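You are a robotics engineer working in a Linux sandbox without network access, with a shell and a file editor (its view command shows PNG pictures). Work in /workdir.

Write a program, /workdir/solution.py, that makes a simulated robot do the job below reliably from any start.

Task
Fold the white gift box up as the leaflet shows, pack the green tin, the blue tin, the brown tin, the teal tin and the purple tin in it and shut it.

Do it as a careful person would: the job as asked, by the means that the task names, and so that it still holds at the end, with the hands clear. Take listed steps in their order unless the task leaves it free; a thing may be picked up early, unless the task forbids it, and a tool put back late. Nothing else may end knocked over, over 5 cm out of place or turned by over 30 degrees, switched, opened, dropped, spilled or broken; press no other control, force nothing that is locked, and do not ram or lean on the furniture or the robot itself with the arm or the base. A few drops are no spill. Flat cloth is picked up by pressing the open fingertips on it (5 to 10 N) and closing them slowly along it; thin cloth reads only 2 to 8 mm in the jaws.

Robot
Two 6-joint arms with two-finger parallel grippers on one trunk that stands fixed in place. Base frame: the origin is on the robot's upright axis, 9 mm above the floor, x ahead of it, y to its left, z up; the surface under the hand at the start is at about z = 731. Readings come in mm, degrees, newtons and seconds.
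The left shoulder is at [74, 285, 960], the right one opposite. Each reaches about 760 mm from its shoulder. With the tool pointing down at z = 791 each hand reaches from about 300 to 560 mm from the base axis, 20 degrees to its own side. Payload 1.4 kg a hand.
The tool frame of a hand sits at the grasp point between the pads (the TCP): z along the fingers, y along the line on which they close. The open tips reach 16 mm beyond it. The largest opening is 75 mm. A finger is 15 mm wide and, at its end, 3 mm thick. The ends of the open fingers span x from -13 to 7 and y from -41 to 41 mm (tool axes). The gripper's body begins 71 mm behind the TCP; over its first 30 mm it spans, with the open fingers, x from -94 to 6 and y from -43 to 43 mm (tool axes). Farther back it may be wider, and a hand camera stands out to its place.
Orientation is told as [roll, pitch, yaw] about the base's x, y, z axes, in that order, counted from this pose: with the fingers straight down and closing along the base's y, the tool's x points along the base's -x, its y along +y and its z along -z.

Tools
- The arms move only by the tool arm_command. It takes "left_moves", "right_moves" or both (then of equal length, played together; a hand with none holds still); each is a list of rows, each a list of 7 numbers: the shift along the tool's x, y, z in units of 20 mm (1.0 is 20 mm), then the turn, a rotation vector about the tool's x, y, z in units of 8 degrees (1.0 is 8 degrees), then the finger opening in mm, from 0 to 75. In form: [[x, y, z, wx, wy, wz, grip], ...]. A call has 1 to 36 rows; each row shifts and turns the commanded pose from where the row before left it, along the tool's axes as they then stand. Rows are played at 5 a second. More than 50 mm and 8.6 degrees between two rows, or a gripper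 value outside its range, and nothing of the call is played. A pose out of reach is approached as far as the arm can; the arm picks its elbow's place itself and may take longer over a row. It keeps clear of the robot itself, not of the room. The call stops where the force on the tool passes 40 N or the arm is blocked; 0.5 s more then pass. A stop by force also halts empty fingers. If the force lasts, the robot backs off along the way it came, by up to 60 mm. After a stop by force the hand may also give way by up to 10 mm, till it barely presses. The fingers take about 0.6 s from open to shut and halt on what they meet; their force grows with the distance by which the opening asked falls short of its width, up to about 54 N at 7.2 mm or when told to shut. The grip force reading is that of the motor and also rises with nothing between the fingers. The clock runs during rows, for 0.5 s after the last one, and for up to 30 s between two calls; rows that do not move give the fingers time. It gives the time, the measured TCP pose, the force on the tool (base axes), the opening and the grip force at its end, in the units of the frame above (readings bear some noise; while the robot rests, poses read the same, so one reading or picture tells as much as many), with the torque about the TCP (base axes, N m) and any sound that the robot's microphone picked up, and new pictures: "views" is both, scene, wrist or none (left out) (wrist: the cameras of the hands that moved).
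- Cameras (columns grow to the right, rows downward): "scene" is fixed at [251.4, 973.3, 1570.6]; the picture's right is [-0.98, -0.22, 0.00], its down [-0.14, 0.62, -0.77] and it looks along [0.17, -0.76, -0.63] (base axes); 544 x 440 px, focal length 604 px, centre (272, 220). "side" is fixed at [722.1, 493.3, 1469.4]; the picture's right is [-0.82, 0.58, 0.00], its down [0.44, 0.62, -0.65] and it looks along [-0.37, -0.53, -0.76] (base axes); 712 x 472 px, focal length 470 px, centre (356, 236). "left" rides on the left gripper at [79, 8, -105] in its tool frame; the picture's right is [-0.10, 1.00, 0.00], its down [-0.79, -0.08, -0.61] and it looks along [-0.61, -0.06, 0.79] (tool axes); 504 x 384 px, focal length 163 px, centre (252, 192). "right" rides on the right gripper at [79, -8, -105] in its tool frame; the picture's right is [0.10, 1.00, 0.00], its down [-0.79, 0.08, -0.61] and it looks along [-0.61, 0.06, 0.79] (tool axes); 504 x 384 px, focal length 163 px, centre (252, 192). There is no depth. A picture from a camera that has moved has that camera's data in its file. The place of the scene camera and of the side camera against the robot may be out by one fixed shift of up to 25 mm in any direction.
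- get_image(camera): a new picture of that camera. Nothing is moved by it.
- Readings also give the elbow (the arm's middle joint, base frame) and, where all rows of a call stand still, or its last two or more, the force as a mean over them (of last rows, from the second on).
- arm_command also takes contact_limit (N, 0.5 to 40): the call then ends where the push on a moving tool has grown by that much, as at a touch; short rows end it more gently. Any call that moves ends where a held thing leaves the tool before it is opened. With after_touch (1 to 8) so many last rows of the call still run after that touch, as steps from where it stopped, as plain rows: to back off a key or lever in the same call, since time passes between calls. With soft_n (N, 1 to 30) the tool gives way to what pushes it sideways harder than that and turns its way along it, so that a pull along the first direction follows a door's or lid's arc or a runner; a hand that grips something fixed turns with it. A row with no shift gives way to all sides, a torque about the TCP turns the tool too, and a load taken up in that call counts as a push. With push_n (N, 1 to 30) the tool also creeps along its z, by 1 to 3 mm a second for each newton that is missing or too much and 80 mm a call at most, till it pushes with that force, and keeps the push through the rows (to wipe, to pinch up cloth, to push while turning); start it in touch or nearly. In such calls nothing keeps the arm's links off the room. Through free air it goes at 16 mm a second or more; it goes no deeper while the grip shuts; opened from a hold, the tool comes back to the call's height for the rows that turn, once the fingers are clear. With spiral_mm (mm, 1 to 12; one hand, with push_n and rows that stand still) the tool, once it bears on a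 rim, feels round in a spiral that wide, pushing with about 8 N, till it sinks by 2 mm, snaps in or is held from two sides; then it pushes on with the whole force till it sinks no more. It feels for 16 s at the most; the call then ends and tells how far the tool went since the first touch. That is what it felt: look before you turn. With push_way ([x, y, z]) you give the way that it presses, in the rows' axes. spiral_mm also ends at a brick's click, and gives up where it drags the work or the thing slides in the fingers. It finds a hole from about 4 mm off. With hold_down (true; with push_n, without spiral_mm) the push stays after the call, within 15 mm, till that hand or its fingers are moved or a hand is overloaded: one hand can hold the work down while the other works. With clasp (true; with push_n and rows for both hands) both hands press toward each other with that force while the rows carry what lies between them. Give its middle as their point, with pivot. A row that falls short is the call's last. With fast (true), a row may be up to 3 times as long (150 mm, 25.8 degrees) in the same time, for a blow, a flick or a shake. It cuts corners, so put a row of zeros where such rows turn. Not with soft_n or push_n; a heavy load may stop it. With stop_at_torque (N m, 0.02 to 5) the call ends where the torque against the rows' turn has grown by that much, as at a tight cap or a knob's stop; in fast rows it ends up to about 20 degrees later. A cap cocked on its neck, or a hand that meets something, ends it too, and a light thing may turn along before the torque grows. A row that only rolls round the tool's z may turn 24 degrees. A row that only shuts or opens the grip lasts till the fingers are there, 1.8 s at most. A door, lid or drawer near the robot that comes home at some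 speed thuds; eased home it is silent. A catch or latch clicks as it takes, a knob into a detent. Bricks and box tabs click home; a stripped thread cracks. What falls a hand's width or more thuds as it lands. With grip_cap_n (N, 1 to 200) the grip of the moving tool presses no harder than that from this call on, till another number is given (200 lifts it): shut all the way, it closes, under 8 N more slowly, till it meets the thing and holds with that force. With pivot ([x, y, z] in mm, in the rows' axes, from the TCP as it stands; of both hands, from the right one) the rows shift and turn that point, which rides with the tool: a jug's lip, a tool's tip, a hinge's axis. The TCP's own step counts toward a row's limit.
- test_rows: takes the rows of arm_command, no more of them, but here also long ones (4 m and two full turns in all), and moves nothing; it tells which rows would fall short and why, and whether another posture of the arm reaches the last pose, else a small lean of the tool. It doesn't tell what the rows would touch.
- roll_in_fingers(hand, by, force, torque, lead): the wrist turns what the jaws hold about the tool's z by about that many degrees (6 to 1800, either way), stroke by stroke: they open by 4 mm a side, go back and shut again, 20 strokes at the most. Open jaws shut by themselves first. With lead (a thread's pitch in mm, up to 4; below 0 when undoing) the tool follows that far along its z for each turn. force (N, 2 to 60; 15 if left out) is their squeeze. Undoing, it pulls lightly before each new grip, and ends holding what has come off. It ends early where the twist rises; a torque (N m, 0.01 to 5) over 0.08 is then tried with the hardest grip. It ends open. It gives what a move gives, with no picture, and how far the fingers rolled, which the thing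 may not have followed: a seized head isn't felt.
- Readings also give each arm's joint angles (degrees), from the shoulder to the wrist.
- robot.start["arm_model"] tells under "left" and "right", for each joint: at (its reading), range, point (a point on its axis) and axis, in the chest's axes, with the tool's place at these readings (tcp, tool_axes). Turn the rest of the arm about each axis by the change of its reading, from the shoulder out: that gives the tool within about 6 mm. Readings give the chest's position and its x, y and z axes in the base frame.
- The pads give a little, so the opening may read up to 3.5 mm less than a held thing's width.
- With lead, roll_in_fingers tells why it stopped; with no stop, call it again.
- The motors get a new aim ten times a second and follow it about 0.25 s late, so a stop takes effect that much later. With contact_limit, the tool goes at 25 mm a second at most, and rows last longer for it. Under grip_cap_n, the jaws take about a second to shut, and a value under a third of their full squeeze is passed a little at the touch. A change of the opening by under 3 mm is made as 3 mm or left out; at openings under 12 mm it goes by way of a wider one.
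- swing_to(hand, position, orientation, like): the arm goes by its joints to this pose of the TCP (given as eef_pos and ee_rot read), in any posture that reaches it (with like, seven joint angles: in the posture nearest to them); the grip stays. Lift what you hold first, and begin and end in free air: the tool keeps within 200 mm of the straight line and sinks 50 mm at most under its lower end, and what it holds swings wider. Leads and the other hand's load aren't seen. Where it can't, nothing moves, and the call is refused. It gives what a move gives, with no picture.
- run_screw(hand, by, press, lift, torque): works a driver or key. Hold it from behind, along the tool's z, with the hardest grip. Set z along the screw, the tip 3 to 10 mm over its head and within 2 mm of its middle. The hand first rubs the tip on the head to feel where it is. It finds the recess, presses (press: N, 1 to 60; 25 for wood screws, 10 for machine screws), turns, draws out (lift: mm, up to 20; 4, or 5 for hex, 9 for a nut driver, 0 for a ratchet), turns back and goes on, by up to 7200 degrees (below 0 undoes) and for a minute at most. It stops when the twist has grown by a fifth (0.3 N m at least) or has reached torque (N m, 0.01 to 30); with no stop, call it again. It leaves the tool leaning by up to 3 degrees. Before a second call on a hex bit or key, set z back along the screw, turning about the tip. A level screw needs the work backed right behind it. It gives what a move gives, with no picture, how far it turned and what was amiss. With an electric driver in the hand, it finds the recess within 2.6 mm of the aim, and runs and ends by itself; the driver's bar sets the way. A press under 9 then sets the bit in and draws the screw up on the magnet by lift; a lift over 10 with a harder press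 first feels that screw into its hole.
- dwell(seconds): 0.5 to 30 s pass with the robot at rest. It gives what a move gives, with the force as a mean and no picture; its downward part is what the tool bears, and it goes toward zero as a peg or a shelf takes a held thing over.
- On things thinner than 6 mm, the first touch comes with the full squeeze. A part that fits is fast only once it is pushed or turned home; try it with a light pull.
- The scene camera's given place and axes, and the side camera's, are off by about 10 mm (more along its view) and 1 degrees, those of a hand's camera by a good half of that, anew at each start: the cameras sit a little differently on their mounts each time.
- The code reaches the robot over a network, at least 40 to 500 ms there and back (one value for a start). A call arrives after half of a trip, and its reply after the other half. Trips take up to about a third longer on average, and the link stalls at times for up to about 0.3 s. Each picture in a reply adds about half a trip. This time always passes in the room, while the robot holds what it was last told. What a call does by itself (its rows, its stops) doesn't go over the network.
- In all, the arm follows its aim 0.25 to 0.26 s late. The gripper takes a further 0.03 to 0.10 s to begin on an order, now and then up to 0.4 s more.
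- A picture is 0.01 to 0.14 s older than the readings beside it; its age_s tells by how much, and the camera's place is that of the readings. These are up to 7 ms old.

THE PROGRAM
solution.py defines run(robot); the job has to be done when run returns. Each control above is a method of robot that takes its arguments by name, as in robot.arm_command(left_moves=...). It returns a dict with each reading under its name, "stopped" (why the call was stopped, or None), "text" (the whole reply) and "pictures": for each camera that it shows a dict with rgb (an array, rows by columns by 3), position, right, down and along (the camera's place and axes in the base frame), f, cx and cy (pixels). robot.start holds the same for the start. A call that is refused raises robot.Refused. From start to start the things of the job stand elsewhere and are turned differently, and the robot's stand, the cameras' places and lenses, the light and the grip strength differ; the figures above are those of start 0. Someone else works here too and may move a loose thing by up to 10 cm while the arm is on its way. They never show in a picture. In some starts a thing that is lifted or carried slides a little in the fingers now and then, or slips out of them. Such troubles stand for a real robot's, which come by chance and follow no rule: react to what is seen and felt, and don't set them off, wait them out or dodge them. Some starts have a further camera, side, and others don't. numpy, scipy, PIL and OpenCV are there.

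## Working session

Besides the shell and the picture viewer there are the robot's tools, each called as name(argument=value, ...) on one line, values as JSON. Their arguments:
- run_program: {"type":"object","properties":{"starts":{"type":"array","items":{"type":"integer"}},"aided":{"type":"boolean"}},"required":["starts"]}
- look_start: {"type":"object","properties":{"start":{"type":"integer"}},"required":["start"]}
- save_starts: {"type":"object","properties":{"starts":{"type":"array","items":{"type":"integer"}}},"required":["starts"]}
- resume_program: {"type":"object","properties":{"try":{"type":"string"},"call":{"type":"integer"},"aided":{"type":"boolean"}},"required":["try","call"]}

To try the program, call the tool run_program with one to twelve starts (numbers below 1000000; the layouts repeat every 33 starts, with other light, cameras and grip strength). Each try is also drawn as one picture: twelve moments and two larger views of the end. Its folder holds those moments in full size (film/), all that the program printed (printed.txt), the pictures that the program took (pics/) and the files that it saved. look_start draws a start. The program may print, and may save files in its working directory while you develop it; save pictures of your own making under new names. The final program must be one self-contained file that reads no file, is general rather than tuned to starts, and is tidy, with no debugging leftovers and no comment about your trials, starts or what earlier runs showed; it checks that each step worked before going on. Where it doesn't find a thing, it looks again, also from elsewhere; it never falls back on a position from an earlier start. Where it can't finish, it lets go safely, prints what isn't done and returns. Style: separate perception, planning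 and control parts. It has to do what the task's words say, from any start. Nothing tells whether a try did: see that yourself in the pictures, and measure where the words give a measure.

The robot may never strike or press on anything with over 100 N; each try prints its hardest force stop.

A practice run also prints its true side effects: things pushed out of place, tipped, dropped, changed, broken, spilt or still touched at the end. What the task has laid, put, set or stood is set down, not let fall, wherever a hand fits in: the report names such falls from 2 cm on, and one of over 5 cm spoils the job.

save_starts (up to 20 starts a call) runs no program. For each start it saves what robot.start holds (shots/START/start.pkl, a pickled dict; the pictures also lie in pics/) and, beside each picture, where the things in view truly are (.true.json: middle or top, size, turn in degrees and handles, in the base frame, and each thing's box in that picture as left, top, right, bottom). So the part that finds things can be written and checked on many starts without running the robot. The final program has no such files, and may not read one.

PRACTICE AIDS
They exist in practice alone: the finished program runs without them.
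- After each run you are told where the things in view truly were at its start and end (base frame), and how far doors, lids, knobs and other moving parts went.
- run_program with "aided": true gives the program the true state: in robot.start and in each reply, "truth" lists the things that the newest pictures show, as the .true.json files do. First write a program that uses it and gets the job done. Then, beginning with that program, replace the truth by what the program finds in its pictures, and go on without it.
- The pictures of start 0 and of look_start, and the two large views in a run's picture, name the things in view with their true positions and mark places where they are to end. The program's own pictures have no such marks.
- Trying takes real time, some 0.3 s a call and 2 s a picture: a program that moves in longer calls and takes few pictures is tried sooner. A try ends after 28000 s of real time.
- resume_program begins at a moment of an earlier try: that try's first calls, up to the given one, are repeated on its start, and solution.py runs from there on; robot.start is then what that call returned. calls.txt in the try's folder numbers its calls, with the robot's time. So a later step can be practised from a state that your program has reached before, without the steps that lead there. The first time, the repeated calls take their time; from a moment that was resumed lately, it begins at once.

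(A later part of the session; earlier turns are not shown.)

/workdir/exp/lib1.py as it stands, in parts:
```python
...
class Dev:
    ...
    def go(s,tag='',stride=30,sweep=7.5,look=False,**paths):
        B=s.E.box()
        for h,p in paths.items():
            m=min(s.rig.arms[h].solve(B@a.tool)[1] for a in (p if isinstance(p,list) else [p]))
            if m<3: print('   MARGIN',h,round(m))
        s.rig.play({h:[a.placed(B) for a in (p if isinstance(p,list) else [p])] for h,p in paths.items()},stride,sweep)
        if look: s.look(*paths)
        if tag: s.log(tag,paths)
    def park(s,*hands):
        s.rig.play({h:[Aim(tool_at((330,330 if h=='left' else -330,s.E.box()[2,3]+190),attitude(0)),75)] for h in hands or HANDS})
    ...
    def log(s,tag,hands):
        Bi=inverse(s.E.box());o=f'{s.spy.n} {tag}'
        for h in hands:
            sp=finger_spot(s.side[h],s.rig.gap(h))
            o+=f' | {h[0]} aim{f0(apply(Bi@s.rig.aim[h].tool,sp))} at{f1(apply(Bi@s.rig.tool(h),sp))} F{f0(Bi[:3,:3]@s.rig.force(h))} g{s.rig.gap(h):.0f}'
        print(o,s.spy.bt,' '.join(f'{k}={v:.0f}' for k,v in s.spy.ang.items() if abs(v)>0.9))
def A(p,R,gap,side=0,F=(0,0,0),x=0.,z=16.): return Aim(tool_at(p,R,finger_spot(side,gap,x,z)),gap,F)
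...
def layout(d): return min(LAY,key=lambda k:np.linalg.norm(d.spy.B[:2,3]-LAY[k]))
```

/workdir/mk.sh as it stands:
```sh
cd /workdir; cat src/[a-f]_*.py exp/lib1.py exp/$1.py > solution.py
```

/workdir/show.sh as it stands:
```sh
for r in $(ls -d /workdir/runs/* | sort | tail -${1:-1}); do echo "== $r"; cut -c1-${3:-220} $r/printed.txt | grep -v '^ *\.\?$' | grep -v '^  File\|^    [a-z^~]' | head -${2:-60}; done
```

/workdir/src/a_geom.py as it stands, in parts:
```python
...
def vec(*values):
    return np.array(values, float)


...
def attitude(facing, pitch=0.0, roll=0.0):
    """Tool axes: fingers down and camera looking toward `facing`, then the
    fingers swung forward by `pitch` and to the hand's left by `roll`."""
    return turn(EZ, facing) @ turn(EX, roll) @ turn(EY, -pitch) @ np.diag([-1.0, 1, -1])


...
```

run_program(starts=[13,17], aided=true)

```text
start 13: the program ran to its end; ended at 87 s after 56 calls; force stops 0; side effects: glass box is still touched; picture: runs/010_start13/film.png
truly, at the start (base frame, mm): white gift box middle [396.0, 85.0, 740.0], turned 10.0 degrees; tin middle [497.0, -228.0, 751.0], turned 92.0 degrees; white gift box inside top [396.0, 87.0, 741.0], turned 10.0 degrees; tin middle [368.0, -167.0, 751.0], turned 95.0 degrees; tin middle [617.0, -100.0, 751.0], turned 101.0 degrees; tin middle [593.0, -221.0, 751.0], turned 12.0 degrees; tin middle [479.0, -140.0, 751.0], turned -96.0 degrees; white gift box left side middle [285.0, 66.0, 740.0], turned to 0.0 degrees (shut 90.0, open 0.0); driftwood stick middle [373.0, -360.0, 747.0], turned -100.0 degrees; white gift box left front ear middle [305.0, -52.0, 740.0], turned to 0.0 degrees (shut 90.0, open 0.0); driftwood stick middle [309.0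, -372.0, 747.0], turned -104.0 degrees; white gift box left back ear middle [265.0, 182.0, 740.0], turned to 0.0 degrees (shut 90.0, open 0.0); driftwood stick middle [253.0, -344.0, 747.0], turned -105.0 degrees; driftwood stick middle [424.0, -407.0, 747.0], turned -108.0 degrees; driftwood stick middle [487.0, -401.0, 747.0], turned -101.0 degrees; white gift box front wall middle [416.0, -31.0, 740.0], turned to -0.0 degrees (shut 90.0, open 0.0)
truly, at the end (base frame, mm): white gift box middle [408.0, 82.0, 740.0], turned 13.0 degrees; tin middle [497.0, -228.0, 751.0], turned 92.0 degrees; white gift box inside top [407.0, 84.0, 741.0], turned 13.0 degrees; tin middle [368.0, -167.0, 751.0], turned 95.0 degrees; tin middle [617.0, -100.0, 751.0], turned 101.0 degrees; tin middle [593.0, -221.0, 751.0], turned 12.0 degrees; tin middle [479.0, -140.0, 751.0], turned -96.0 degrees; white gift box back wall middle [381.0, 197.0, 740.0], turned to 0.0 degrees (shut 90.0, open 0.0); white gift box left side middle [297.0, 57.0, 740.0], turned to 0.0 degrees (shut 90.0, open 0.0); white gift box right back ear middle [492.0, 222.0, 740.0], turned to 0.1 degrees (shut 90.0, open 0.0); white gift box left front ear middle [324.0, -61.0, 740.0], turned to 0.0 degrees (shut 90.0, open 0.0); white gift box right side middle [518.0, 107.0, 740.0], turned to 0.0 degrees (shut 90.0, open 0.0); white gift box front wall middle [434.0, -33.0, 740.0], turned to 0.0 degrees (shut 90.0, open 0.0); white gift box left back ear middle [272.0, 171.0, 740.0], turned to 0.0 degrees (shut 90.0, open 0.0); white gift box lid middle [356.0, 307.0, 740.0], turned to -0.0 degrees (shut 90.0, open 0.0); white gift box wall top middle [440.0, -58.0, 740.0], turned to -0.0 degrees (shut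 90.0, open 0.0)
truly, parts that move: white gift box left side turns from 90 (shut) to 0 (open) degrees: 0 at the start, 0 to 1 on the way, 0 at the end; white gift box left front ear turns from 90 (shut) to 0 (open) degrees: 0 at the start, 0 to 0 on the way, 0 at the end; white gift box left back ear turns from 90 (shut) to 0 (open) degrees: 0 at the start, 0 to 0 on the way, 0 at the end; white gift box front wall turns from 90 (shut) to 0 (open) degrees: -0 at the start, -0 to -0 on the way, 0 at the end; white gift box lid turns from 90 (shut) to 0 (open) degrees: 0 at the start, 0 to 0 on the way, -0 at the end; white gift box left lid wing turns from 90 (shut) to 0 (open) degrees: 0 at the start, 0 to 0 on the way, 0 at the end; white gift box lid flap turns from 90 (shut) to 0 (open) degrees: 0 at the start, 0 to 0 on the way, 0 at the end; white gift box right lid wing turns from 90 (shut) to 0 (open) degrees: 0 at the start, 0 to 0 on the way, 0 at the end
                                                                                                                                                                                                                                                                                                                                                                                                                                                                                                                                                                                                                                                                                                                                                                                                                                                                                                                                                                                                                                                                                                                                                                                                                                                                                                                                                                                                                                                                        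                                                                                                                                                                                                                                                                                                                                                                                                                                                                                                                                                                                                                                                                                                                                                                                                                                                                                                                                                                                                                                                                                                                          .

start 17: the program ran to its end; ended at 99 s after 56 calls; force stops 0; side effects: glass box is still touched; picture: runs/010_start17/film.png
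truly, at the start (base frame, mm): white gift box middle [397.0, 7.0, 749.0], turned 1.0 degrees; tin middle [282.0, -220.0, 761.0], turned 53.0 degrees; white gift box inside top [397.0, 8.0, 751.0], turned 1.0 degrees; tin middle [643.0, -173.0, 761.0], turned 69.0 degrees; tin middle [533.0, -191.0, 761.0], turned 82.0 degrees; tin middle [219.0, -108.0, 761.0], turned -7.0 degrees; tin middle [543.0, -335.0, 761.0], turned 13.0 degrees; white gift box left side middle [284.0, 4.0, 749.0], turned to 0.0 degrees (shut 90.0, open 0.0); white gift box left back ear middle [281.0, 121.0, 749.0], turned to 0.0 degrees (shut 90.0, open 0.0); white gift box left front ear middle [287.0, -116.0, 749.0], turned to 0.0 degrees (shut 90.0, open 0.0); white gift box back wall middle [394.0, 125.0, 749.0], turned to -0.0 degrees (shut 90.0, open 0.0); white gift box front wall middle [400.0, -112.0, 749.0], turned to -0.0 degrees (shut 90.0, open 0.0); white gift box wall top middle [401.0, -136.0, 749.0], turned to 0.0 degrees (shut 90.0, open 0.0); white gift box left lid wing middle [288.0, 238.0, 749.0], turned to 0.0 degrees (shut 90.0, open 0.0); white gift box inner wall middle [401.0, -161.0, 749.0], turned to 0.0 degrees (shut 90.0, open 0.0); driftwood stick middle [258.0, -418.0, 756.0], turned -101.0 degrees
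truly, at the end (base frame, mm): white gift box middle [406.0, 3.0, 749.0], turned 2.0 degrees; tin middle [282.0, -220.0, 761.0], turned 53.0 degrees; white gift box inside top [406.0, 4.0, 751.0], turned 2.0 degrees; tin middle [643.0, -173.0, 761.0], turned 69.0 degrees; tin middle [533.0, -191.0, 761.0], turned 82.0 degrees; tin middle [219.0, -108.0, 761.0], turned -7.0 degrees; tin middle [543.0, -335.0, 761.0], turned 13.0 degrees; white gift box back wall middle [402.0, 121.0, 749.0], turned to 0.0 degrees (shut 90.0, open 0.0); white gift box left side middle [293.0, -1.0, 749.0], turned to 0.0 degrees (shut 90.0, open 0.0); white gift box right back ear middle [515.0, 124.0, 749.0], turned to 0.0 degrees (shut 90.0, open 0.0); white gift box left front ear middle [297.0, -122.0, 749.0], turned to 0.0 degrees (shut 90.0, open 0.0); white gift box right side middle [519.0, 6.0, 749.0], turned to 0.0 degrees (shut 90.0, open 0.0); white gift box front wall middle [410.0, -116.0, 749.0], turned to 0.0 degrees (shut 90.0, open 0.0); white gift box left back ear middle [289.0, 116.0, 749.0], turned to 0.1 degrees (shut 90.0, open 0.0); white gift box lid middle [398.0, 234.0, 749.0], turned to -0.0 degrees (shut 90.0, open 0.0); white gift box wall top middle [411.0, -141.0, 749.0], turned to -0.0 degrees (shut 90.0, open 0.0)
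truly, parts that move: white gift box left side turns from 90 (shut) to 0 (open) degrees: 0 at the start, 0 to 0.9 on the way, 0 at the end; white gift box left back ear turns from 90 (shut) to 0 (open) degrees: 0 at the start, 0 to 0.1 on the way, 0.1 at the end; white gift box left front ear turns from 90 (shut) to 0 (open) degrees: 0 at the start, 0 to 0 on the way, 0 at the end; white gift box back wall turns from 90 (shut) to 0 (open) degrees: -0 at the start, -0 to -0 on the way, 0 at the end; white gift box front wall turns from 90 (shut) to 0 (open) degrees: -0 at the start, -0 to -0 on the way, 0 at the end; white gift box wall top turns from 90 (shut) to 0 (open) degrees: 0 at the start, 0 to 0 on the way, -0 at the end; white gift box left lid wing turns from 90 (shut) to 0 (open) degrees: 0 at the start, 0 to 0 on the way, -0 at the end; white gift box inner wall turns from 90 (shut) to 0 (open) degrees: 0 at the start, 0 to 0 on the way, 0 at the end
                                                                                                                                                                                                                                                                                                                                                                                                                                                                                                                                                                                                                                                                                                                                                                                                                                                                                                                                                                                                                                                                                                                                                                                                                                                                                                                                                                                                                                                                             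                                                                                                                                                                                                                                                                                                                                                                                                                                                                                                                                                                                                                                                                                                                                                                                                                                                                                                                                                                                                                                                                                                                     .
```

```bash
cd /workdir && ./show.sh 2
```

```text
== /workdir/runs/010_start13
variant 15 12
5 hold | l aim[44 76 7] at[34.7 80.5 3.0] F[-2 3 26] g0 [396 85 740 10 0] 
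9 over | r aim[-147 -13 13] at[-146.8 -13.8 11.4] F[1 1 1] g65 [397 85 740 10 0] 
10 down | r aim[-144 -14 3] at[-147.0 -14.9 4.3] F[-0 -2 8] g65 [397 85 740 10 0] 
11 in10 | r aim[-136 -14 2] at[-126.5 -25.9 5.2] F[-7 -2 1] g66 [403 83 740 12 0] 
12 unload | r aim[-136 -14 2] at[-123.7 -27.4 8.0] F[-5 -1 -0] g66 [405 83 740 13 0] side-=1
13 t8 | r aim[-135 -14 9] at[-88.7 -17.5 30.7] F[3 3 -2] g65 [405 83 740 13 0] 
14 t16 | r aim[-134 -14 15] at[-86.1 -16.4 34.6] F[-0 -0 -1] g65 [405 83 740 13 0] 
15 t25 | r aim[-132 -14 21] at[-87.6 -17.0 40.7] F[2 3 -1] g65 [405 83 740 13 0] 
17 t35 | r aim[-137 -3 28] at[-101.7 -6.8 42.7] F[-1 -1 -1] g65 [405 83 740 13 0] 
18 t50 | r aim[-121 -14 36] at[-100.9 -13.5 46.1] F[-0 1 -1] g65 [405 83 740 13 0] 
20 over | r aim[-144 -15 14] at[-143.7 -16.9 12.5] F[0 -0 2] g65 [405 83 740 13 0] 
21 down | r aim[-144 -14 3] at[-144.4 -16.3 3.9] F[-1 -1 8] g65 [405 83 740 13 0] 
22 in15 | r aim[-136 -14 3] at[-73.2 -26.0 25.6] F[-2 -1 1] g65 [407 82 740 13 0] 
23 unload | r aim[-136 -14 3] at[-65.4 -22.7 32.2] F[-1 2 -3] g65 [407 82 740 13 0] 
24 t8 | r aim[-135 -14 9] at[-62.2 -20.4 44.1] F[0 1 -2] g65 [407 82 740 13 0] 
25 t16 | r aim[-134 -14 15] at[-63.2 -23.0 48.5] F[-0 -0 -1] g65 [407 82 740 13 0] 
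26 t25 | r aim[-132 -14 21] at[-66.3 -22.4 51.8] F[-0 0 -1] g65 [407 82 740 13 0] 
28 t35 | r aim[-130 -11 28] at[-77.7 -17.9 52.2] F[1 0 -0] g65 [407 82 740 13 0] 
29 t50 | r aim[-121 -14 36] at[-89.8 -16.3 52.9] F[-0 -1 -0] g65 [407 82 740 13 0] 
30 th60 | r aim[-111 -14 34] at[-108.4 -14.4 33.3] F[-2 -2 0] g65 [407 82 740 13 0] 
31 th50 | r aim[-116 -14 30] at[-116.9 -16.8 26.1] F[-1 -1 1] g65 [407 82 740 13 0] 
32 th40 | r aim[-120 -14 25] at[-121.5 -14.9 21.7] F[1 1 -0] g65 [407 82 740 13 0] 
33 th30 | r aim[-123 -14 20] at[-124.9 -14.9 17.6] F[-3 -3 2] g65 [407 82 740 13 0] 
34 th20 | r aim[-126 -14 15] at[-126.3 -14.1 13.8] F[0 0 2] g65 [407 82 740 13 0] 
35 th60 | r aim[-111 -14 34] at[-110.7 -13.9 32.7] F[-1 -1 -2] g65 [407 82 740 13 0] 
37 th90 | r aim[-95 -13 39] at[-94.8 -12.7 38.6] F[-2 -2 0] g65 [407 82 740 13 0] 
38 th80 | r aim[-100 -14 38] at[-99.3 -14.3 36.6] F[0 1 -1] g65 [407 82 740 13 0] 
39 th70 | r aim[-106 -14 36] at[-106.3 -14.2 35.7] F[3 1 -1] g65 [407 82 740 13 0] 
40 th60 | r aim[-111 -14 34] at[-111.3 -14.1 33.1] F[2 1 -0] g65 [407 82 740 13 0] 
41 th50 | r aim[-116 -14 30] at[-116.0 -14.1 28.5] F[2 1 -1] g65 [407 82 740 13 0] 
42 th40 | r aim[-120 -14 25] at[-119.7 -14.5 24.9] F[1 2 1] g65 [407 82 740 13 0] 
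44 th90 | r aim[-93 -14 39] at[-93.0 -13.8 39.3] F[-3 -1 -1] g65 [407 82 740 13 0] 
45 th90 | r aim[-93 -14 37] at[-93.2 -13.7 36.7] F[-6 -3 1] g65 [407 82 740 13 0] 
46 th110 | r aim[-82 -14 36] at[-81.7 -14.9 36.3] F[-2 -1 -0] g65 [407 82 740 13 0] 
47 th120 | r aim[-76 -14 33] at[-80.0 -15.7 35.6] F[-4 -2 1] g65 [407 82 740 13 0] 
49 th130 | r aim[-71 -13 30] at[-80.5 -15.9 37.6] F[-6 -4 4] g65 [407 82 740 13 0] 
50 th110 | r aim[-82 -14 36] at[-84.2 -14.5 33.5] F[3 2 -1] g65 [407 82 740 13 0] 
51 th90 | r aim[-93 -14 37] at[-94.6 -14.1 35.2] F[2 1 -0] g65 [407 82 740 13 0] 
52 th80 | r aim[-99 -14 36] at[-99.8 -14.6 34.5] F[1 1 0] g65 [407 82 740 13 0] 
53 th70 | r aim[-104 -14 35] at[-105.6 -14.4 33.5] F[2 1 1] g65 [407 82 740 13 0] 
54 th60 | r aim[-109 -14 32] at[-110.2 -14.4 31.0] F[-0 -1 0] g65 [407 82 740 13 0] 
55 th50 | r aim[-114 -14 28] at[-114.0 -14.2 27.9] F[4 4 -1] g65 [407 82 740 13 0] 
56 wait | r aim[-114 -14 28] at[-114.0 -14.2 27.9] F[4 4 -1] g65 [408 82 740 13 0] 
== /workdir/runs/010_start17
variant 20 25
5 hold | l aim[44 76 7] at[35.4 85.7 4.6] F[-5 4 24] g0 [397 7 749 1 0] 
9 over | r aim[-146 -15 14] at[-148.2 -17.1 11.0] F[-0 0 2] g65 [398 6 749 1 0] 
10 down | r aim[-145 -14 3] at[-147.8 -17.3 5.1] F[-3 -3 12] g65 [398 6 749 1 0] 
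11 in8 | r aim[-136 -14 3] at[-131.7 -20.4 5.8] F[-6 -1 5] g65 [400 6 749 2 0] 
12 unload | r aim[-136 -14 3] at[-130.0 -20.9 6.1] F[-5 -2 -0] g65 [401 5 749 2 0] 
13 t8 | r aim[-136 -14 9] at[-108.4 -16.4 23.3] F[-1 -1 -1] g65 [402 5 749 2 0] 
14 t16 | r aim[-135 -14 15] at[-101.9 -13.2 31.7] F[1 1 -1] g65 [402 5 749 2 0] 
15 t25 | r aim[-133 -14 21] at[-102.0 -14.4 37.7] F[0 -0 -2] g65 [402 5 749 2 0] 
17 t35 | r aim[-134 -9 28] at[-109.6 -8.9 40.7] F[-0 1 -2] g65 [402 5 749 2 0] 
18 t50 | r aim[-122 -14 37] at[-106.3 -12.2 45.9] F[-0 0 -1] g65 [402 5 749 2 0] 
20 over | r aim[-145 -15 14] at[-145.4 -17.6 11.2] F[-0 1 1] g65 [402 5 749 2 0] 
21 down | r aim[-145 -14 3] at[-146.6 -15.6 5.1] F[-2 -3 13] g65 [402 5 749 2 0] 
22 in13 | r aim[-136 -14 3] at[-93.8 -21.3 18.9] F[-1 -1 1] g65 [403 4 749 2 0] 
23 unload | r aim[-136 -14 3] at[-85.3 -15.6 26.1] F[1 2 -1] g65 [403 4 749 2 0] 
24 t8 | r aim[-136 -14 9] at[-84.2 -15.1 37.6] F[2 3 -2] g65 [403 4 749 2 0] 
25 t16 | r aim[-135 -14 15] at[-83.3 -16.3 42.8] F[-0 1 -1] g65 [403 4 749 2 0] 
26 t25 | r aim[-133 -14 21] at[-85.0 -16.9 46.7] F[0 1 -2] g65 [403 4 749 2 0] 
28 t35 | r aim[-130 -13 28] at[-92.0 -14.4 48.6] F[1 0 -2] g65 [403 4 749 2 0] 
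29 t50 | r aim[-122 -14 37] at[-98.6 -13.7 49.5] F[0 0 -1] g65 [403 4 749 2 0] 
30 th60 | r aim[-112 -14 34] at[-108.9 -12.1 35.0] F[-1 -0 1] g65 [403 4 749 2 0] 
31 th50 | r aim[-116 -14 30] at[-116.8 -15.4 28.0] F[-1 -1 1] g65 [403 4 749 2 0] 
32 th40 | r aim[-121 -14 26] at[-121.7 -14.5 24.6] F[0 -2 -1] g65 [403 4 749 2 0] 
33 th30 | r aim[-124 -14 21] at[-124.2 -15.4 19.1] F[-0 -1 1] g65 [404 4 749 2 0] 
34 th20 | r aim[-126 -14 15] at[-126.6 -15.2 13.5] F[1 -1 1] g65 [404 4 749 2 0] 
35 th60 | r aim[-112 -14 34] at[-110.9 -12.5 34.3] F[-1 -1 -1] g65 [404 4 749 2 0] 
37 th90 | r aim[-95 -14 39] at[-95.6 -12.7 38.1] F[-4 -3 1] g65 [404 4 749 2 0] 
38 th80 | r aim[-100 -14 39] at[-100.6 -13.8 35.6] F[0 1 -1] g65 [404 4 749 2 0] 
39 th70 | r aim[-106 -14 37] at[-105.7 -14.9 35.5] F[1 0 -0] g65 [404 4 749 2 0] 
40 th60 | r aim[-112 -14 34] at[-111.1 -14.7 34.0] F[1 2 -0] g65 [404 4 749 2 0] 
41 th50 | r aim[-116 -14 30] at[-115.7 -14.7 30.8] F[3 3 -0] g65 [404 4 749 2 0] 
42 th40 | r aim[-121 -14 26] at[-120.5 -14.8 24.5] F[2 1 0] g65 [404 4 749 2 0] 
44 th90 | r aim[-95 -14 39] at[-95.1 -12.9 37.8] F[-2 -3 0] g65 [404 3 749 2 0] 
45 th90 | r aim[-93 -14 38] at[-91.5 -14.0 37.5] F[-1 1 -1] g65 [404 3 749 2 0] 
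46 th110 | r aim[-82 -14 36] at[-80.9 -14.1 35.2] F[-2 -2 0] g65 [404 3 749 2 0] 
47 th120 | r aim[-76 -14 34] at[-75.0 -14.0 33.6] F[-2 -2 0] g65 [404 3 749 2 0] 
49 th130 | r aim[-69 -14 31] at[-74.6 -15.4 33.9] F[-2 -1 2] g65 [405 3 749 2 0] 
50 th110 | r aim[-82 -14 36] at[-81.9 -13.4 36.1] F[1 1 0] g65 [405 3 749 2 0] 
51 th90 | r aim[-93 -14 38] at[-92.7 -13.9 36.9] F[0 0 0] g65 [405 3 749 2 0] 
52 th80 | r aim[-99 -14 37] at[-98.5 -14.2 35.2] F[3 2 -0] g65 [405 3 749 2 0] 
53 th70 | r aim[-104 -14 35] at[-103.9 -14.7 33.6] F[3 2 -1] g65 [405 3 749 2 0] 
54 th60 | r aim[-109 -14 32] at[-109.0 -14.0 31.8] F[1 2 -0] g65 [405 3 749 2 0] 
55 th50 | r aim[-114 -14 29] at[-114.2 -14.9 28.1] F[2 1 -1] g65 [405 3 749 2 0] 
56 wait | r aim[-114 -14 29] at[-114.2 -14.9 28.1] F[2 1 -1] g65 [406 3 749 2 0] 
```

```bash
cd /workdir && cat > exp/e5.py <<'EOF'
def exp(d):
    rig=d.rig
    d.park()
    if layout(d) in (25,29): return overhang(d)
    roll,N={13:(5,4),5:(0,3)}[layout(d)]
    Y=20
    RH=attitude(-10,15)
    d.go('',left=A([115,Y,50],RH,60));d.go('',look=True,left=A([115,Y,15],RH,60,x=6.3),stride=12)
    d.go('hold',stride=4,left=[A([115,Y,4],RH,60,x=6.3)]+[A([115,Y,4],RH,60,x=6.3,F=(0,0,-15))]*3)
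    R=attitude(90,0,-roll);g=75;d.side['right']=1
    g=0
    def F(r,th,n=0,up=0):
        u=vec(-np.cos(np.radians(th)),0,np.sin(np.radians(th)))
        return A(vec(91.5,Y,0)+r*u,R,g,side=1,F=-n*u+(0,0,up),z=17)
    if roll: g=75
    d.go('',right=A([-145,Y,60],R,g,side=1),look=True)
    d.go('over',right=[A([-145,Y,12],R,g,side=1)],look=True,stride=12)
    d.go('down',right=[F(235,0)]+[F(235,0,up=-3)]*2,stride=4)
    d.go(f'in{N}',right=[F(227,0,0,up=-2)]+[F(227,0,N,up=-2)]*2,stride=3)
    for th in (2,5,10,20,30,45,30,20,10,5):
        R=attitude(90,0,-roll-min(th,20))
        d.go(f't{th}',right=[F(227,th,N,up=.5)],stride=8,look=th in(10,45))
    d.go('off',right=[A([-160,Y,60],R,g,side=1)])
    d.go('free',left=A([115,Y,70],RH,60),look=True)
def overhang(d):
    rig=d.rig
    RH=attitude(-10,15)
    d.go('',left=A([0,70,50],RH,70));d.go('',look=True,left=A([0,70,15],RH,70,x=6.3),stride=12)
    d.go('hold',stride=4,left=[A([0,70,4],RH,70,x=6.3)]+[A([0,70,4],RH,70,x=6.3,F=(0,0,-5))]*2)
    d.go('drag',stride=10,left=[A([-90,70,4],RH,70,x=6.3,F=(0,0,-5))]*2,look=True)
    d.go('hold',stride=4,left=[A([0,70,4],RH,70,x=6.3,F=(0,0,-15))]*2)
    rig.robot.get_image(camera='side')
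    R=attitude(90,15,-40);g=40;d.side['right']=1;Y=-60
    def F(r,th,n=0,off=1.5,up=0):
        u=vec(-np.cos(np.radians(th)),0,np.sin(np.radians(th)));w=vec(-u[2],0,u[0])
        return A(vec(-91.5,Y,1.5)+r*u+off*w,R,g,side=1,F=(n,0,up),z=17)
    d.go('',right=A([-150,Y,60],R,g,side=1),look=True)
    d.go('over',right=[A([-150,Y,-12],R,g,side=1)],look=True,stride=12)
    d.go('under',right=[A([-125,Y,-12],R,g,side=1)],stride=6)
    for th in (0,10,20,30,20,10,0,30,45,60,50,40,30,20,10,60,75,90,80,70,60,50,40,30):
        d.go(f'th{th}',right=[F(35,th)],stride=4,look=th in(90,130))
    rig.robot.dwell(seconds=20);d.log('wait',['right'])
EOF
./mk.sh e5
```

```text
(no output)
```

run_program(starts=[13,5,25], aided=true)

```text
start 13: the program ran to its end; ended at 13 s after 6 calls; force stops 0; side effects: glass box right side is still touched; picture: runs/011_start13/film.png
truly, at the start (base frame, mm): white gift box middle [396.0, 85.0, 740.0], turned 10.0 degrees; tin middle [497.0, -228.0, 751.0], turned 92.0 degrees; white gift box inside top [396.0, 87.0, 741.0], turned 10.0 degrees; tin middle [368.0, -167.0, 751.0], turned 95.0 degrees; tin middle [617.0, -100.0, 751.0], turned 101.0 degrees; tin middle [593.0, -221.0, 751.0], turned 12.0 degrees; tin middle [479.0, -140.0, 751.0], turned -96.0 degrees; white gift box left side middle [285.0, 66.0, 740.0], turned to 0.0 degrees (shut 90.0, open 0.0); driftwood stick middle [373.0, -360.0, 747.0], turned -100.0 degrees; white gift box left front ear middle [305.0, -52.0, 740.0], turned to 0.0 degrees (shut 90.0, open 0.0); driftwood stick middle [309.0, -372.0, 747.0], turned -104.0 degrees; white gift box left back ear middle [265.0, 182.0, 740.0], turned to 0.0 degrees (shut 90.0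, open 0.0); driftwood stick middle [253.0, -344.0, 747.0], turned -105.0 degrees; driftwood stick middle [424.0, -407.0, 747.0], turned -108.0 degrees; driftwood stick middle [487.0, -401.0, 747.0], turned -101.0 degrees; white gift box front wall middle [416.0, -31.0, 740.0], turned to -0.0 degrees (shut 90.0, open 0.0)
truly, at the end (base frame, mm): white gift box middle [396.0, 85.0, 740.0], turned 10.0 degrees; tin middle [497.0, -228.0, 751.0], turned 92.0 degrees; white gift box inside top [396.0, 87.0, 742.0], turned 10.0 degrees; tin middle [368.0, -167.0, 751.0], turned 95.0 degrees; tin middle [617.0, -100.0, 751.0], turned 101.0 degrees; tin middle [593.0, -221.0, 751.0], turned 12.0 degrees; tin middle [479.0, -140.0, 751.0], turned -96.0 degrees; white gift box right side middle [508.0, 105.0, 740.0], turned to -0.0 degrees (shut 90.0, open 0.0); white gift box left side middle [285.0, 66.0, 740.0], turned to -0.0 degrees (shut 90.0, open 0.0); white gift box right back ear middle [488.0, 221.0, 740.0], turned to 0.0 degrees (shut 90.0, open 0.0); white gift box left front ear middle [305.0, -52.0, 740.0], turned to -0.0 degrees (shut 90.0, open 0.0); white gift box right front ear middle [528.0, -14.0, 740.0], turned to 0.0 degrees (shut 90.0, open 0.0); white gift box back wall middle [376.0, 202.0, 740.0], turned to 0.0 degrees (shut 90.0, open 0.0); white gift box front wall middle [416.0, -31.0, 740.0], turned to -0.0 degrees (shut 90.0, open 0.0); white gift box left back ear middle [265.0, 182.0, 740.0], turned to 0.0 degrees (shut 90.0, open 0.0); white gift box wall top middle [421.0, -56.0, 740.0], turned to -0.0 degrees (shut 90.0, open 0.0)
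truly, parts that move: white gift box left side turns from 90 (shut) to 0 (open) degrees: 0 at the start, 0 to 0 on the way, -0 at the end; white gift box left front ear turns from 90 (shut) to 0 (open) degrees: 0 at the start, 0 to 0 on the way, -0 at the end; white gift box left back ear turns from 90 (shut) to 0 (open) degrees: 0 at the start, 0 to 0 on the way, 0 at the end; white gift box front wall turns from 90 (shut) to 0 (open) degrees: -0 at the start, -0 to -0 on the way, -0 at the end; white gift box lid turns from 90 (shut) to 0 (open) degrees: 0 at the start, 0 to 0 on the way, 0 at the end; white gift box left lid wing turns from 90 (shut) to 0 (open) degrees: 0 at the start, 0 to 0 on the way, 0 at the end; white gift box lid flap turns from 90 (shut) to 0 (open) degrees: 0 at the start, 0 to 0 on the way, 0 at the end; white gift box right lid wing turns from 90 (shut) to 0 (open) degrees: 0 at the start, 0 to 0 on the way, 0 at the end
                                                                                                                                                                                                                                                                                                                                                                                                                                                                                                                                                                                                                                                                                                                                                                                                                                                                                                                                                                                                                                                                                                                                                                                                                                                                                                                                                                                                                                                                                       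                                                                                                                                                                                                                                                                                                                                                                                                                                                                                                                                                                                                                                                                                                                                                                                                                                                                                                                                                                                                                                                                                                           .

start 5: the program ran to its end; ended at 13 s after 6 calls; force stops 0; side effects: glass box right side is still touched; picture: runs/011_start5/film.png
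truly, at the start (base frame, mm): white gift box middle [378.0, 47.0, 739.0], turned -2.0 degrees; tin middle [264.0, -175.0, 750.0], turned 125.0 degrees; white gift box inside top [378.0, 49.0, 740.0], turned -2.0 degrees; tin middle [385.0, -234.0, 750.0], turned 14.0 degrees; tin middle [685.0, -129.0, 750.0], turned 140.0 degrees; tin middle [490.0, -208.0, 750.0], turned -169.0 degrees; tin middle [610.0, -216.0, 750.0], turned -102.0 degrees; white gift box left side middle [265.0, 51.0, 739.0], turned to 0.0 degrees (shut 90.0, open 0.0); white gift box left front ear middle [262.0, -69.0, 739.0], turned to 0.0 degrees (shut 90.0, open 0.0); white gift box left back ear middle [269.0, 169.0, 739.0], turned to 0.0 degrees (shut 90.0, open 0.0); white gift box front wall middle [375.0, -71.0, 739.0], turned to -0.0 degrees (shut 90.0, open 0.0); white gift box inner wall middle [373.0, -120.0, 739.0], turned to 0.0 degrees (shut 90.0, open 0.0); white gift box wall top middle [374.0, -96.0, 739.0], turned to 0.0 degrees (shut 90.0, open 0.0); white gift box back wall middle [382.0, 166.0, 739.0], turned to -0.0 degrees (shut 90.0, open 0.0); white gift box right side middle [491.0, 44.0, 739.0], turned to 0.0 degrees (shut 90.0, open 0.0); driftwood stick middle [289.0, -392.0, 746.0], turned -97.0 degrees
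truly, at the end (base frame, mm): white gift box middle [378.0, 47.0, 739.0], turned -2.0 degrees; tin middle [264.0, -175.0, 750.0], turned 125.0 degrees; white gift box inside top [378.0, 49.0, 740.0], turned -2.0 degrees; tin middle [385.0, -234.0, 750.0], turned 14.0 degrees; tin middle [685.0, -129.0, 750.0], turned 140.0 degrees; tin middle [490.0, -208.0, 750.0], turned -169.0 degrees; tin middle [610.0, -216.0, 750.0], turned -102.0 degrees; white gift box right side middle [491.0, 44.0, 739.0], turned to -0.0 degrees (shut 90.0, open 0.0); white gift box right back ear middle [495.0, 161.0, 739.0], turned to 0.0 degrees (shut 90.0, open 0.0); white gift box left front ear middle [262.0, -69.0, 739.0], turned to -0.0 degrees (shut 90.0, open 0.0); white gift box left side middle [265.0, 51.0, 739.0], turned to -0.0 degrees (shut 90.0, open 0.0); white gift box right front ear middle [487.0, -77.0, 739.0], turned to 0.0 degrees (shut 90.0, open 0.0); white gift box back wall middle [382.0, 166.0, 739.0], turned to 0.0 degrees (shut 90.0, open 0.0); white gift box front wall middle [375.0, -71.0, 739.0], turned to -0.0 degrees (shut 90.0, open 0.0); white gift box wall top middle [374.0, -96.0, 739.0], turned to -0.0 degrees (shut 90.0, open 0.0); white gift box inner wall middle [373.0, -120.0, 739.0], turned to -0.0 degrees (shut 90.0, open 0.0)
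truly, parts that move: white gift box left side turns from 90 (shut) to 0 (open) degrees: 0 at the start, 0 to 0 on the way, -0 at the end; white gift box left front ear turns from 90 (shut) to 0 (open) degrees: 0 at the start, 0 to 0 on the way, -0 at the end; white gift box left back ear turns from 90 (shut) to 0 (open) degrees: 0 at the start, 0 to 0 on the way, 0 at the end; white gift box front wall turns from 90 (shut) to 0 (open) degrees: -0 at the start, -0 to -0 on the way, -0 at the end; white gift box inner wall turns from 90 (shut) to 0 (open) degrees: 0 at the start, 0 to 0 on the way, -0 at the end; white gift box wall top turns from 90 (shut) to 0 (open) degrees: 0 at the start, 0 to 0 on the way, -0 at the end; white gift box back wall turns from 90 (shut) to 0 (open) degrees: -0 at the start, -0 to -0 on the way, 0 at the end; white gift box right side turns from 90 (shut) to 0 (open) degrees: 0 at the start, 0 to 0 on the way, -0 at the end
                                                                                                                                                                                                                                                                                                                                                                                                                                                                                                                                                                                                                                                                                                                                                                                                                                                                                                                                                                                                                                                                                                                                                                                                                                                                                                                                                                                                                                                                                  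                                                                                                                                                                                                                                                                                                                                                                                                                                                                                                                                                                                                                                                                                                                                                                                                                                                                                                                                                                                                                                                                                                                .

start 25: the program ran to its end; ended at 23 s after 14 calls; force stops 1, the hardest at 44 N; side effects: none; picture: runs/011_start25/film.png
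truly, at the start (base frame, mm): white gift box middle [487.0, 22.0, 749.0], turned -2.0 degrees; tin middle [337.0, -190.0, 761.0], turned 140.0 degrees; white gift box inside top [487.0, 23.0, 751.0], turned -2.0 degrees; tin middle [285.0, -89.0, 761.0], turned -124.0 degrees; tin middle [594.0, -215.0, 761.0], turned 119.0 degrees; tin middle [739.0, -100.0, 761.0], turned -51.0 degrees; tin middle [686.0, -282.0, 761.0], turned -92.0 degrees; white gift box left side middle [374.0, 25.0, 749.0], turned to 0.0 degrees (shut 90.0, open 0.0); white gift box left front ear middle [371.0, -95.0, 749.0], turned to -0.0 degrees (shut 90.0, open 0.0); white gift box left back ear middle [378.0, 142.0, 749.0], turned to 0.0 degrees (shut 90.0, open 0.0); driftwood stick middle [333.0, -360.0, 756.0], turned -101.0 degrees; white gift box inner wall middle [482.0, -146.0, 749.0], turned to 0.0 degrees (shut 90.0, open 0.0); white gift box wall top middle [483.0, -121.0, 749.0], turned to 0.0 degrees (shut 90.0, open 0.0); driftwood stick middle [390.0, -384.0, 756.0], turned -100.0 degrees; white gift box front wall middle [484.0, -97.0, 749.0], turned to -0.0 degrees (shut 90.0, open 0.0); driftwood stick middle [453.0, -368.0, 756.0], turned -96.0 degrees
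truly, at the end (base frame, mm): white gift box middle [456.0, 22.0, 749.0], turned -2.0 degrees; white gift box inside top [456.0, 24.0, 751.0], turned -2.0 degrees; tin middle [285.0, -89.0, 761.0], turned -124.0 degrees; tin middle [594.0, -215.0, 761.0], turned 119.0 degrees; tin middle [739.0, -100.0, 761.0], turned -51.0 degrees; tin middle [686.0, -282.0, 761.0], turned -92.0 degrees; white gift box back wall middle [460.0, 140.0, 749.0], turned to -0.0 degrees (shut 90.0, open 0.0); white gift box left front ear middle [338.0, -94.0, 749.0], turned to 0.0 degrees (shut 90.0, open 0.0); white gift box left side middle [343.0, 26.0, 749.0], turned to 0.0 degrees (shut 90.0, open 0.0); white gift box left back ear middle [347.0, 144.0, 749.0], turned to 0.0 degrees (shut 90.0, open 0.0); white gift box front wall middle [451.0, -96.0, 749.0], turned to 0.0 degrees (shut 90.0, open 0.0); white gift box right back ear middle [573.0, 136.0, 749.0], turned to 0.0 degrees (shut 90.0, open 0.0); white gift box lid middle [464.0, 253.0, 749.0], turned to 0.0 degrees (shut 90.0, open 0.0); white gift box wall top middle [450.0, -121.0, 749.0], turned to 0.0 degrees (shut 90.0, open 0.0); white gift box right side middle [569.0, 18.0, 749.0], turned to 0.0 degrees (shut 90.0, open 0.0); white gift box left lid wing middle [361.0, 260.0, 749.0], turned to 0.0 degrees (shut 90.0, open 0.0)
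truly, parts that move: white gift box left side turns from 90 (shut) to 0 (open) degrees: 0 at the start, 0 to 0 on the way, 0 at the end; white gift box left front ear turns from 90 (shut) to 0 (open) degrees: -0 at the start, -0 to -0 on the way, 0 at the end; white gift box left back ear turns from 90 (shut) to 0 (open) degrees: 0 at the start, 0 to 0 on the way, 0 at the end; white gift box inner wall turns from 90 (shut) to 0 (open) degrees: 0 at the start, 0 to 0 on the way, 0 at the end; white gift box wall top turns from 90 (shut) to 0 (open) degrees: 0 at the start, 0 to 0 on the way, 0 at the end; white gift box front wall turns from 90 (shut) to 0 (open) degrees: -0 at the start, -0 to -0 on the way, 0 at the end; white gift box left lid wing turns from 90 (shut) to 0 (open) degrees: 0 at the start, 0 to 0 on the way, 0 at the end; white gift box lid flap turns from 90 (shut) to 0 (open) degrees: 0 at the start, 0 to 0 on the way, 0 at the end
                                                                                                                                                                                                                                                                                                                                                                                                                                                                                                                                                                                                                                                                                                                                                                                                                                                                                                                                                                                                                                                                                                                                                                                                                                                                                                                                                                                                                                                                                      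                                                                                                                                                                                                                                                                                                                                                                                                                                                                                                                                                                                                                                                                                                                                                                                                                                                                                                                                                                                                                                                                                                            .
```

```bash
cd /workdir && ./show.sh 3
```

```text
== /workdir/runs/011_start13
5 hold | l aim[121 19 6] at[118.2 18.5 2.6] F[2 -2 16] g59 [396 85 740 10 0] 
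   !! 6 ['right hand out of reach, approached as far as the arm can: row 14 (row 14: the arm would meet the other arm; short by 22.0 mm and 5.0 degrees)']
Traceback (most recent call last):
<run_path>.Trouble: a pose was out of reach
== /workdir/runs/011_start25
5 hold | l aim[6 69 6] at[6.7 68.6 6.5] F[2 -1 6] g69 [487 22 749 -2 0] 
7 drag | l aim[-52 69 6] at[-38.5 69.3 7.4] F[3 -1 3] g69 [456 22 749 -2 0] 
8 hold | l aim[6 69 6] at[-35.2 71.8 5.0] F[-6 -2 21] g69 [456 22 749 -2 0] 
13 over | r aim[-153 -61 -12] at[-154.5 -61.0 5.5] F[-15 -7 25] g40 [456 22 749 -2 0] 
   !! 14 ['stops so far: 1, the hardest at 44 N', 'stopped in row 4 (right hand): the force on the tool passed its limit at 44 N (the readings are from after the stop); the commanded pose is now the measured one']
Traceback (most recent call last):
<run_path>.Trouble: stopped in row 4 (right hand): the force on the tool passed its limit at 44 N (the readings are from after the stop); the commanded pose is now the measured one
== /workdir/runs/011_start5
5 hold | l aim[121 19 6] at[120.5 20.4 4.0] F[-2 2 15] g59 [378 47 739 -2 0] 
   !! 6 ['right hand out of reach, approached as far as the arm can: row 12 (row 12: the arm would meet the other arm; short by 25.0 mm and 6.0 degrees)']
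Traceback (most recent call last):
<run_path>.Trouble: a pose was out of reach
```

```bash
cd /workdir && ls runs/011_start13/film runs/011_start25/pics | tr '\n' ' '
```

```text
runs/011_start13/film: 00_0s.png 01_0s.png 02_6s.png 03_6s.png 04_6s.png 05_6s.png 06_13s.png 07_13s.png 08_13s.png 09_13s.png 10_13s.png 11_13s.png  runs/011_start25/pics: 000_left.json 000_left.png 000_right.json 000_right.png 000_scene.json 000_scene.png 000_side.json 000_side.png 005_left.json 005_left.png 009_left.json 009_left.png 011_side.json 011_side.png 014_right.json 014_right.png 016_right.json 016_right.png 
```

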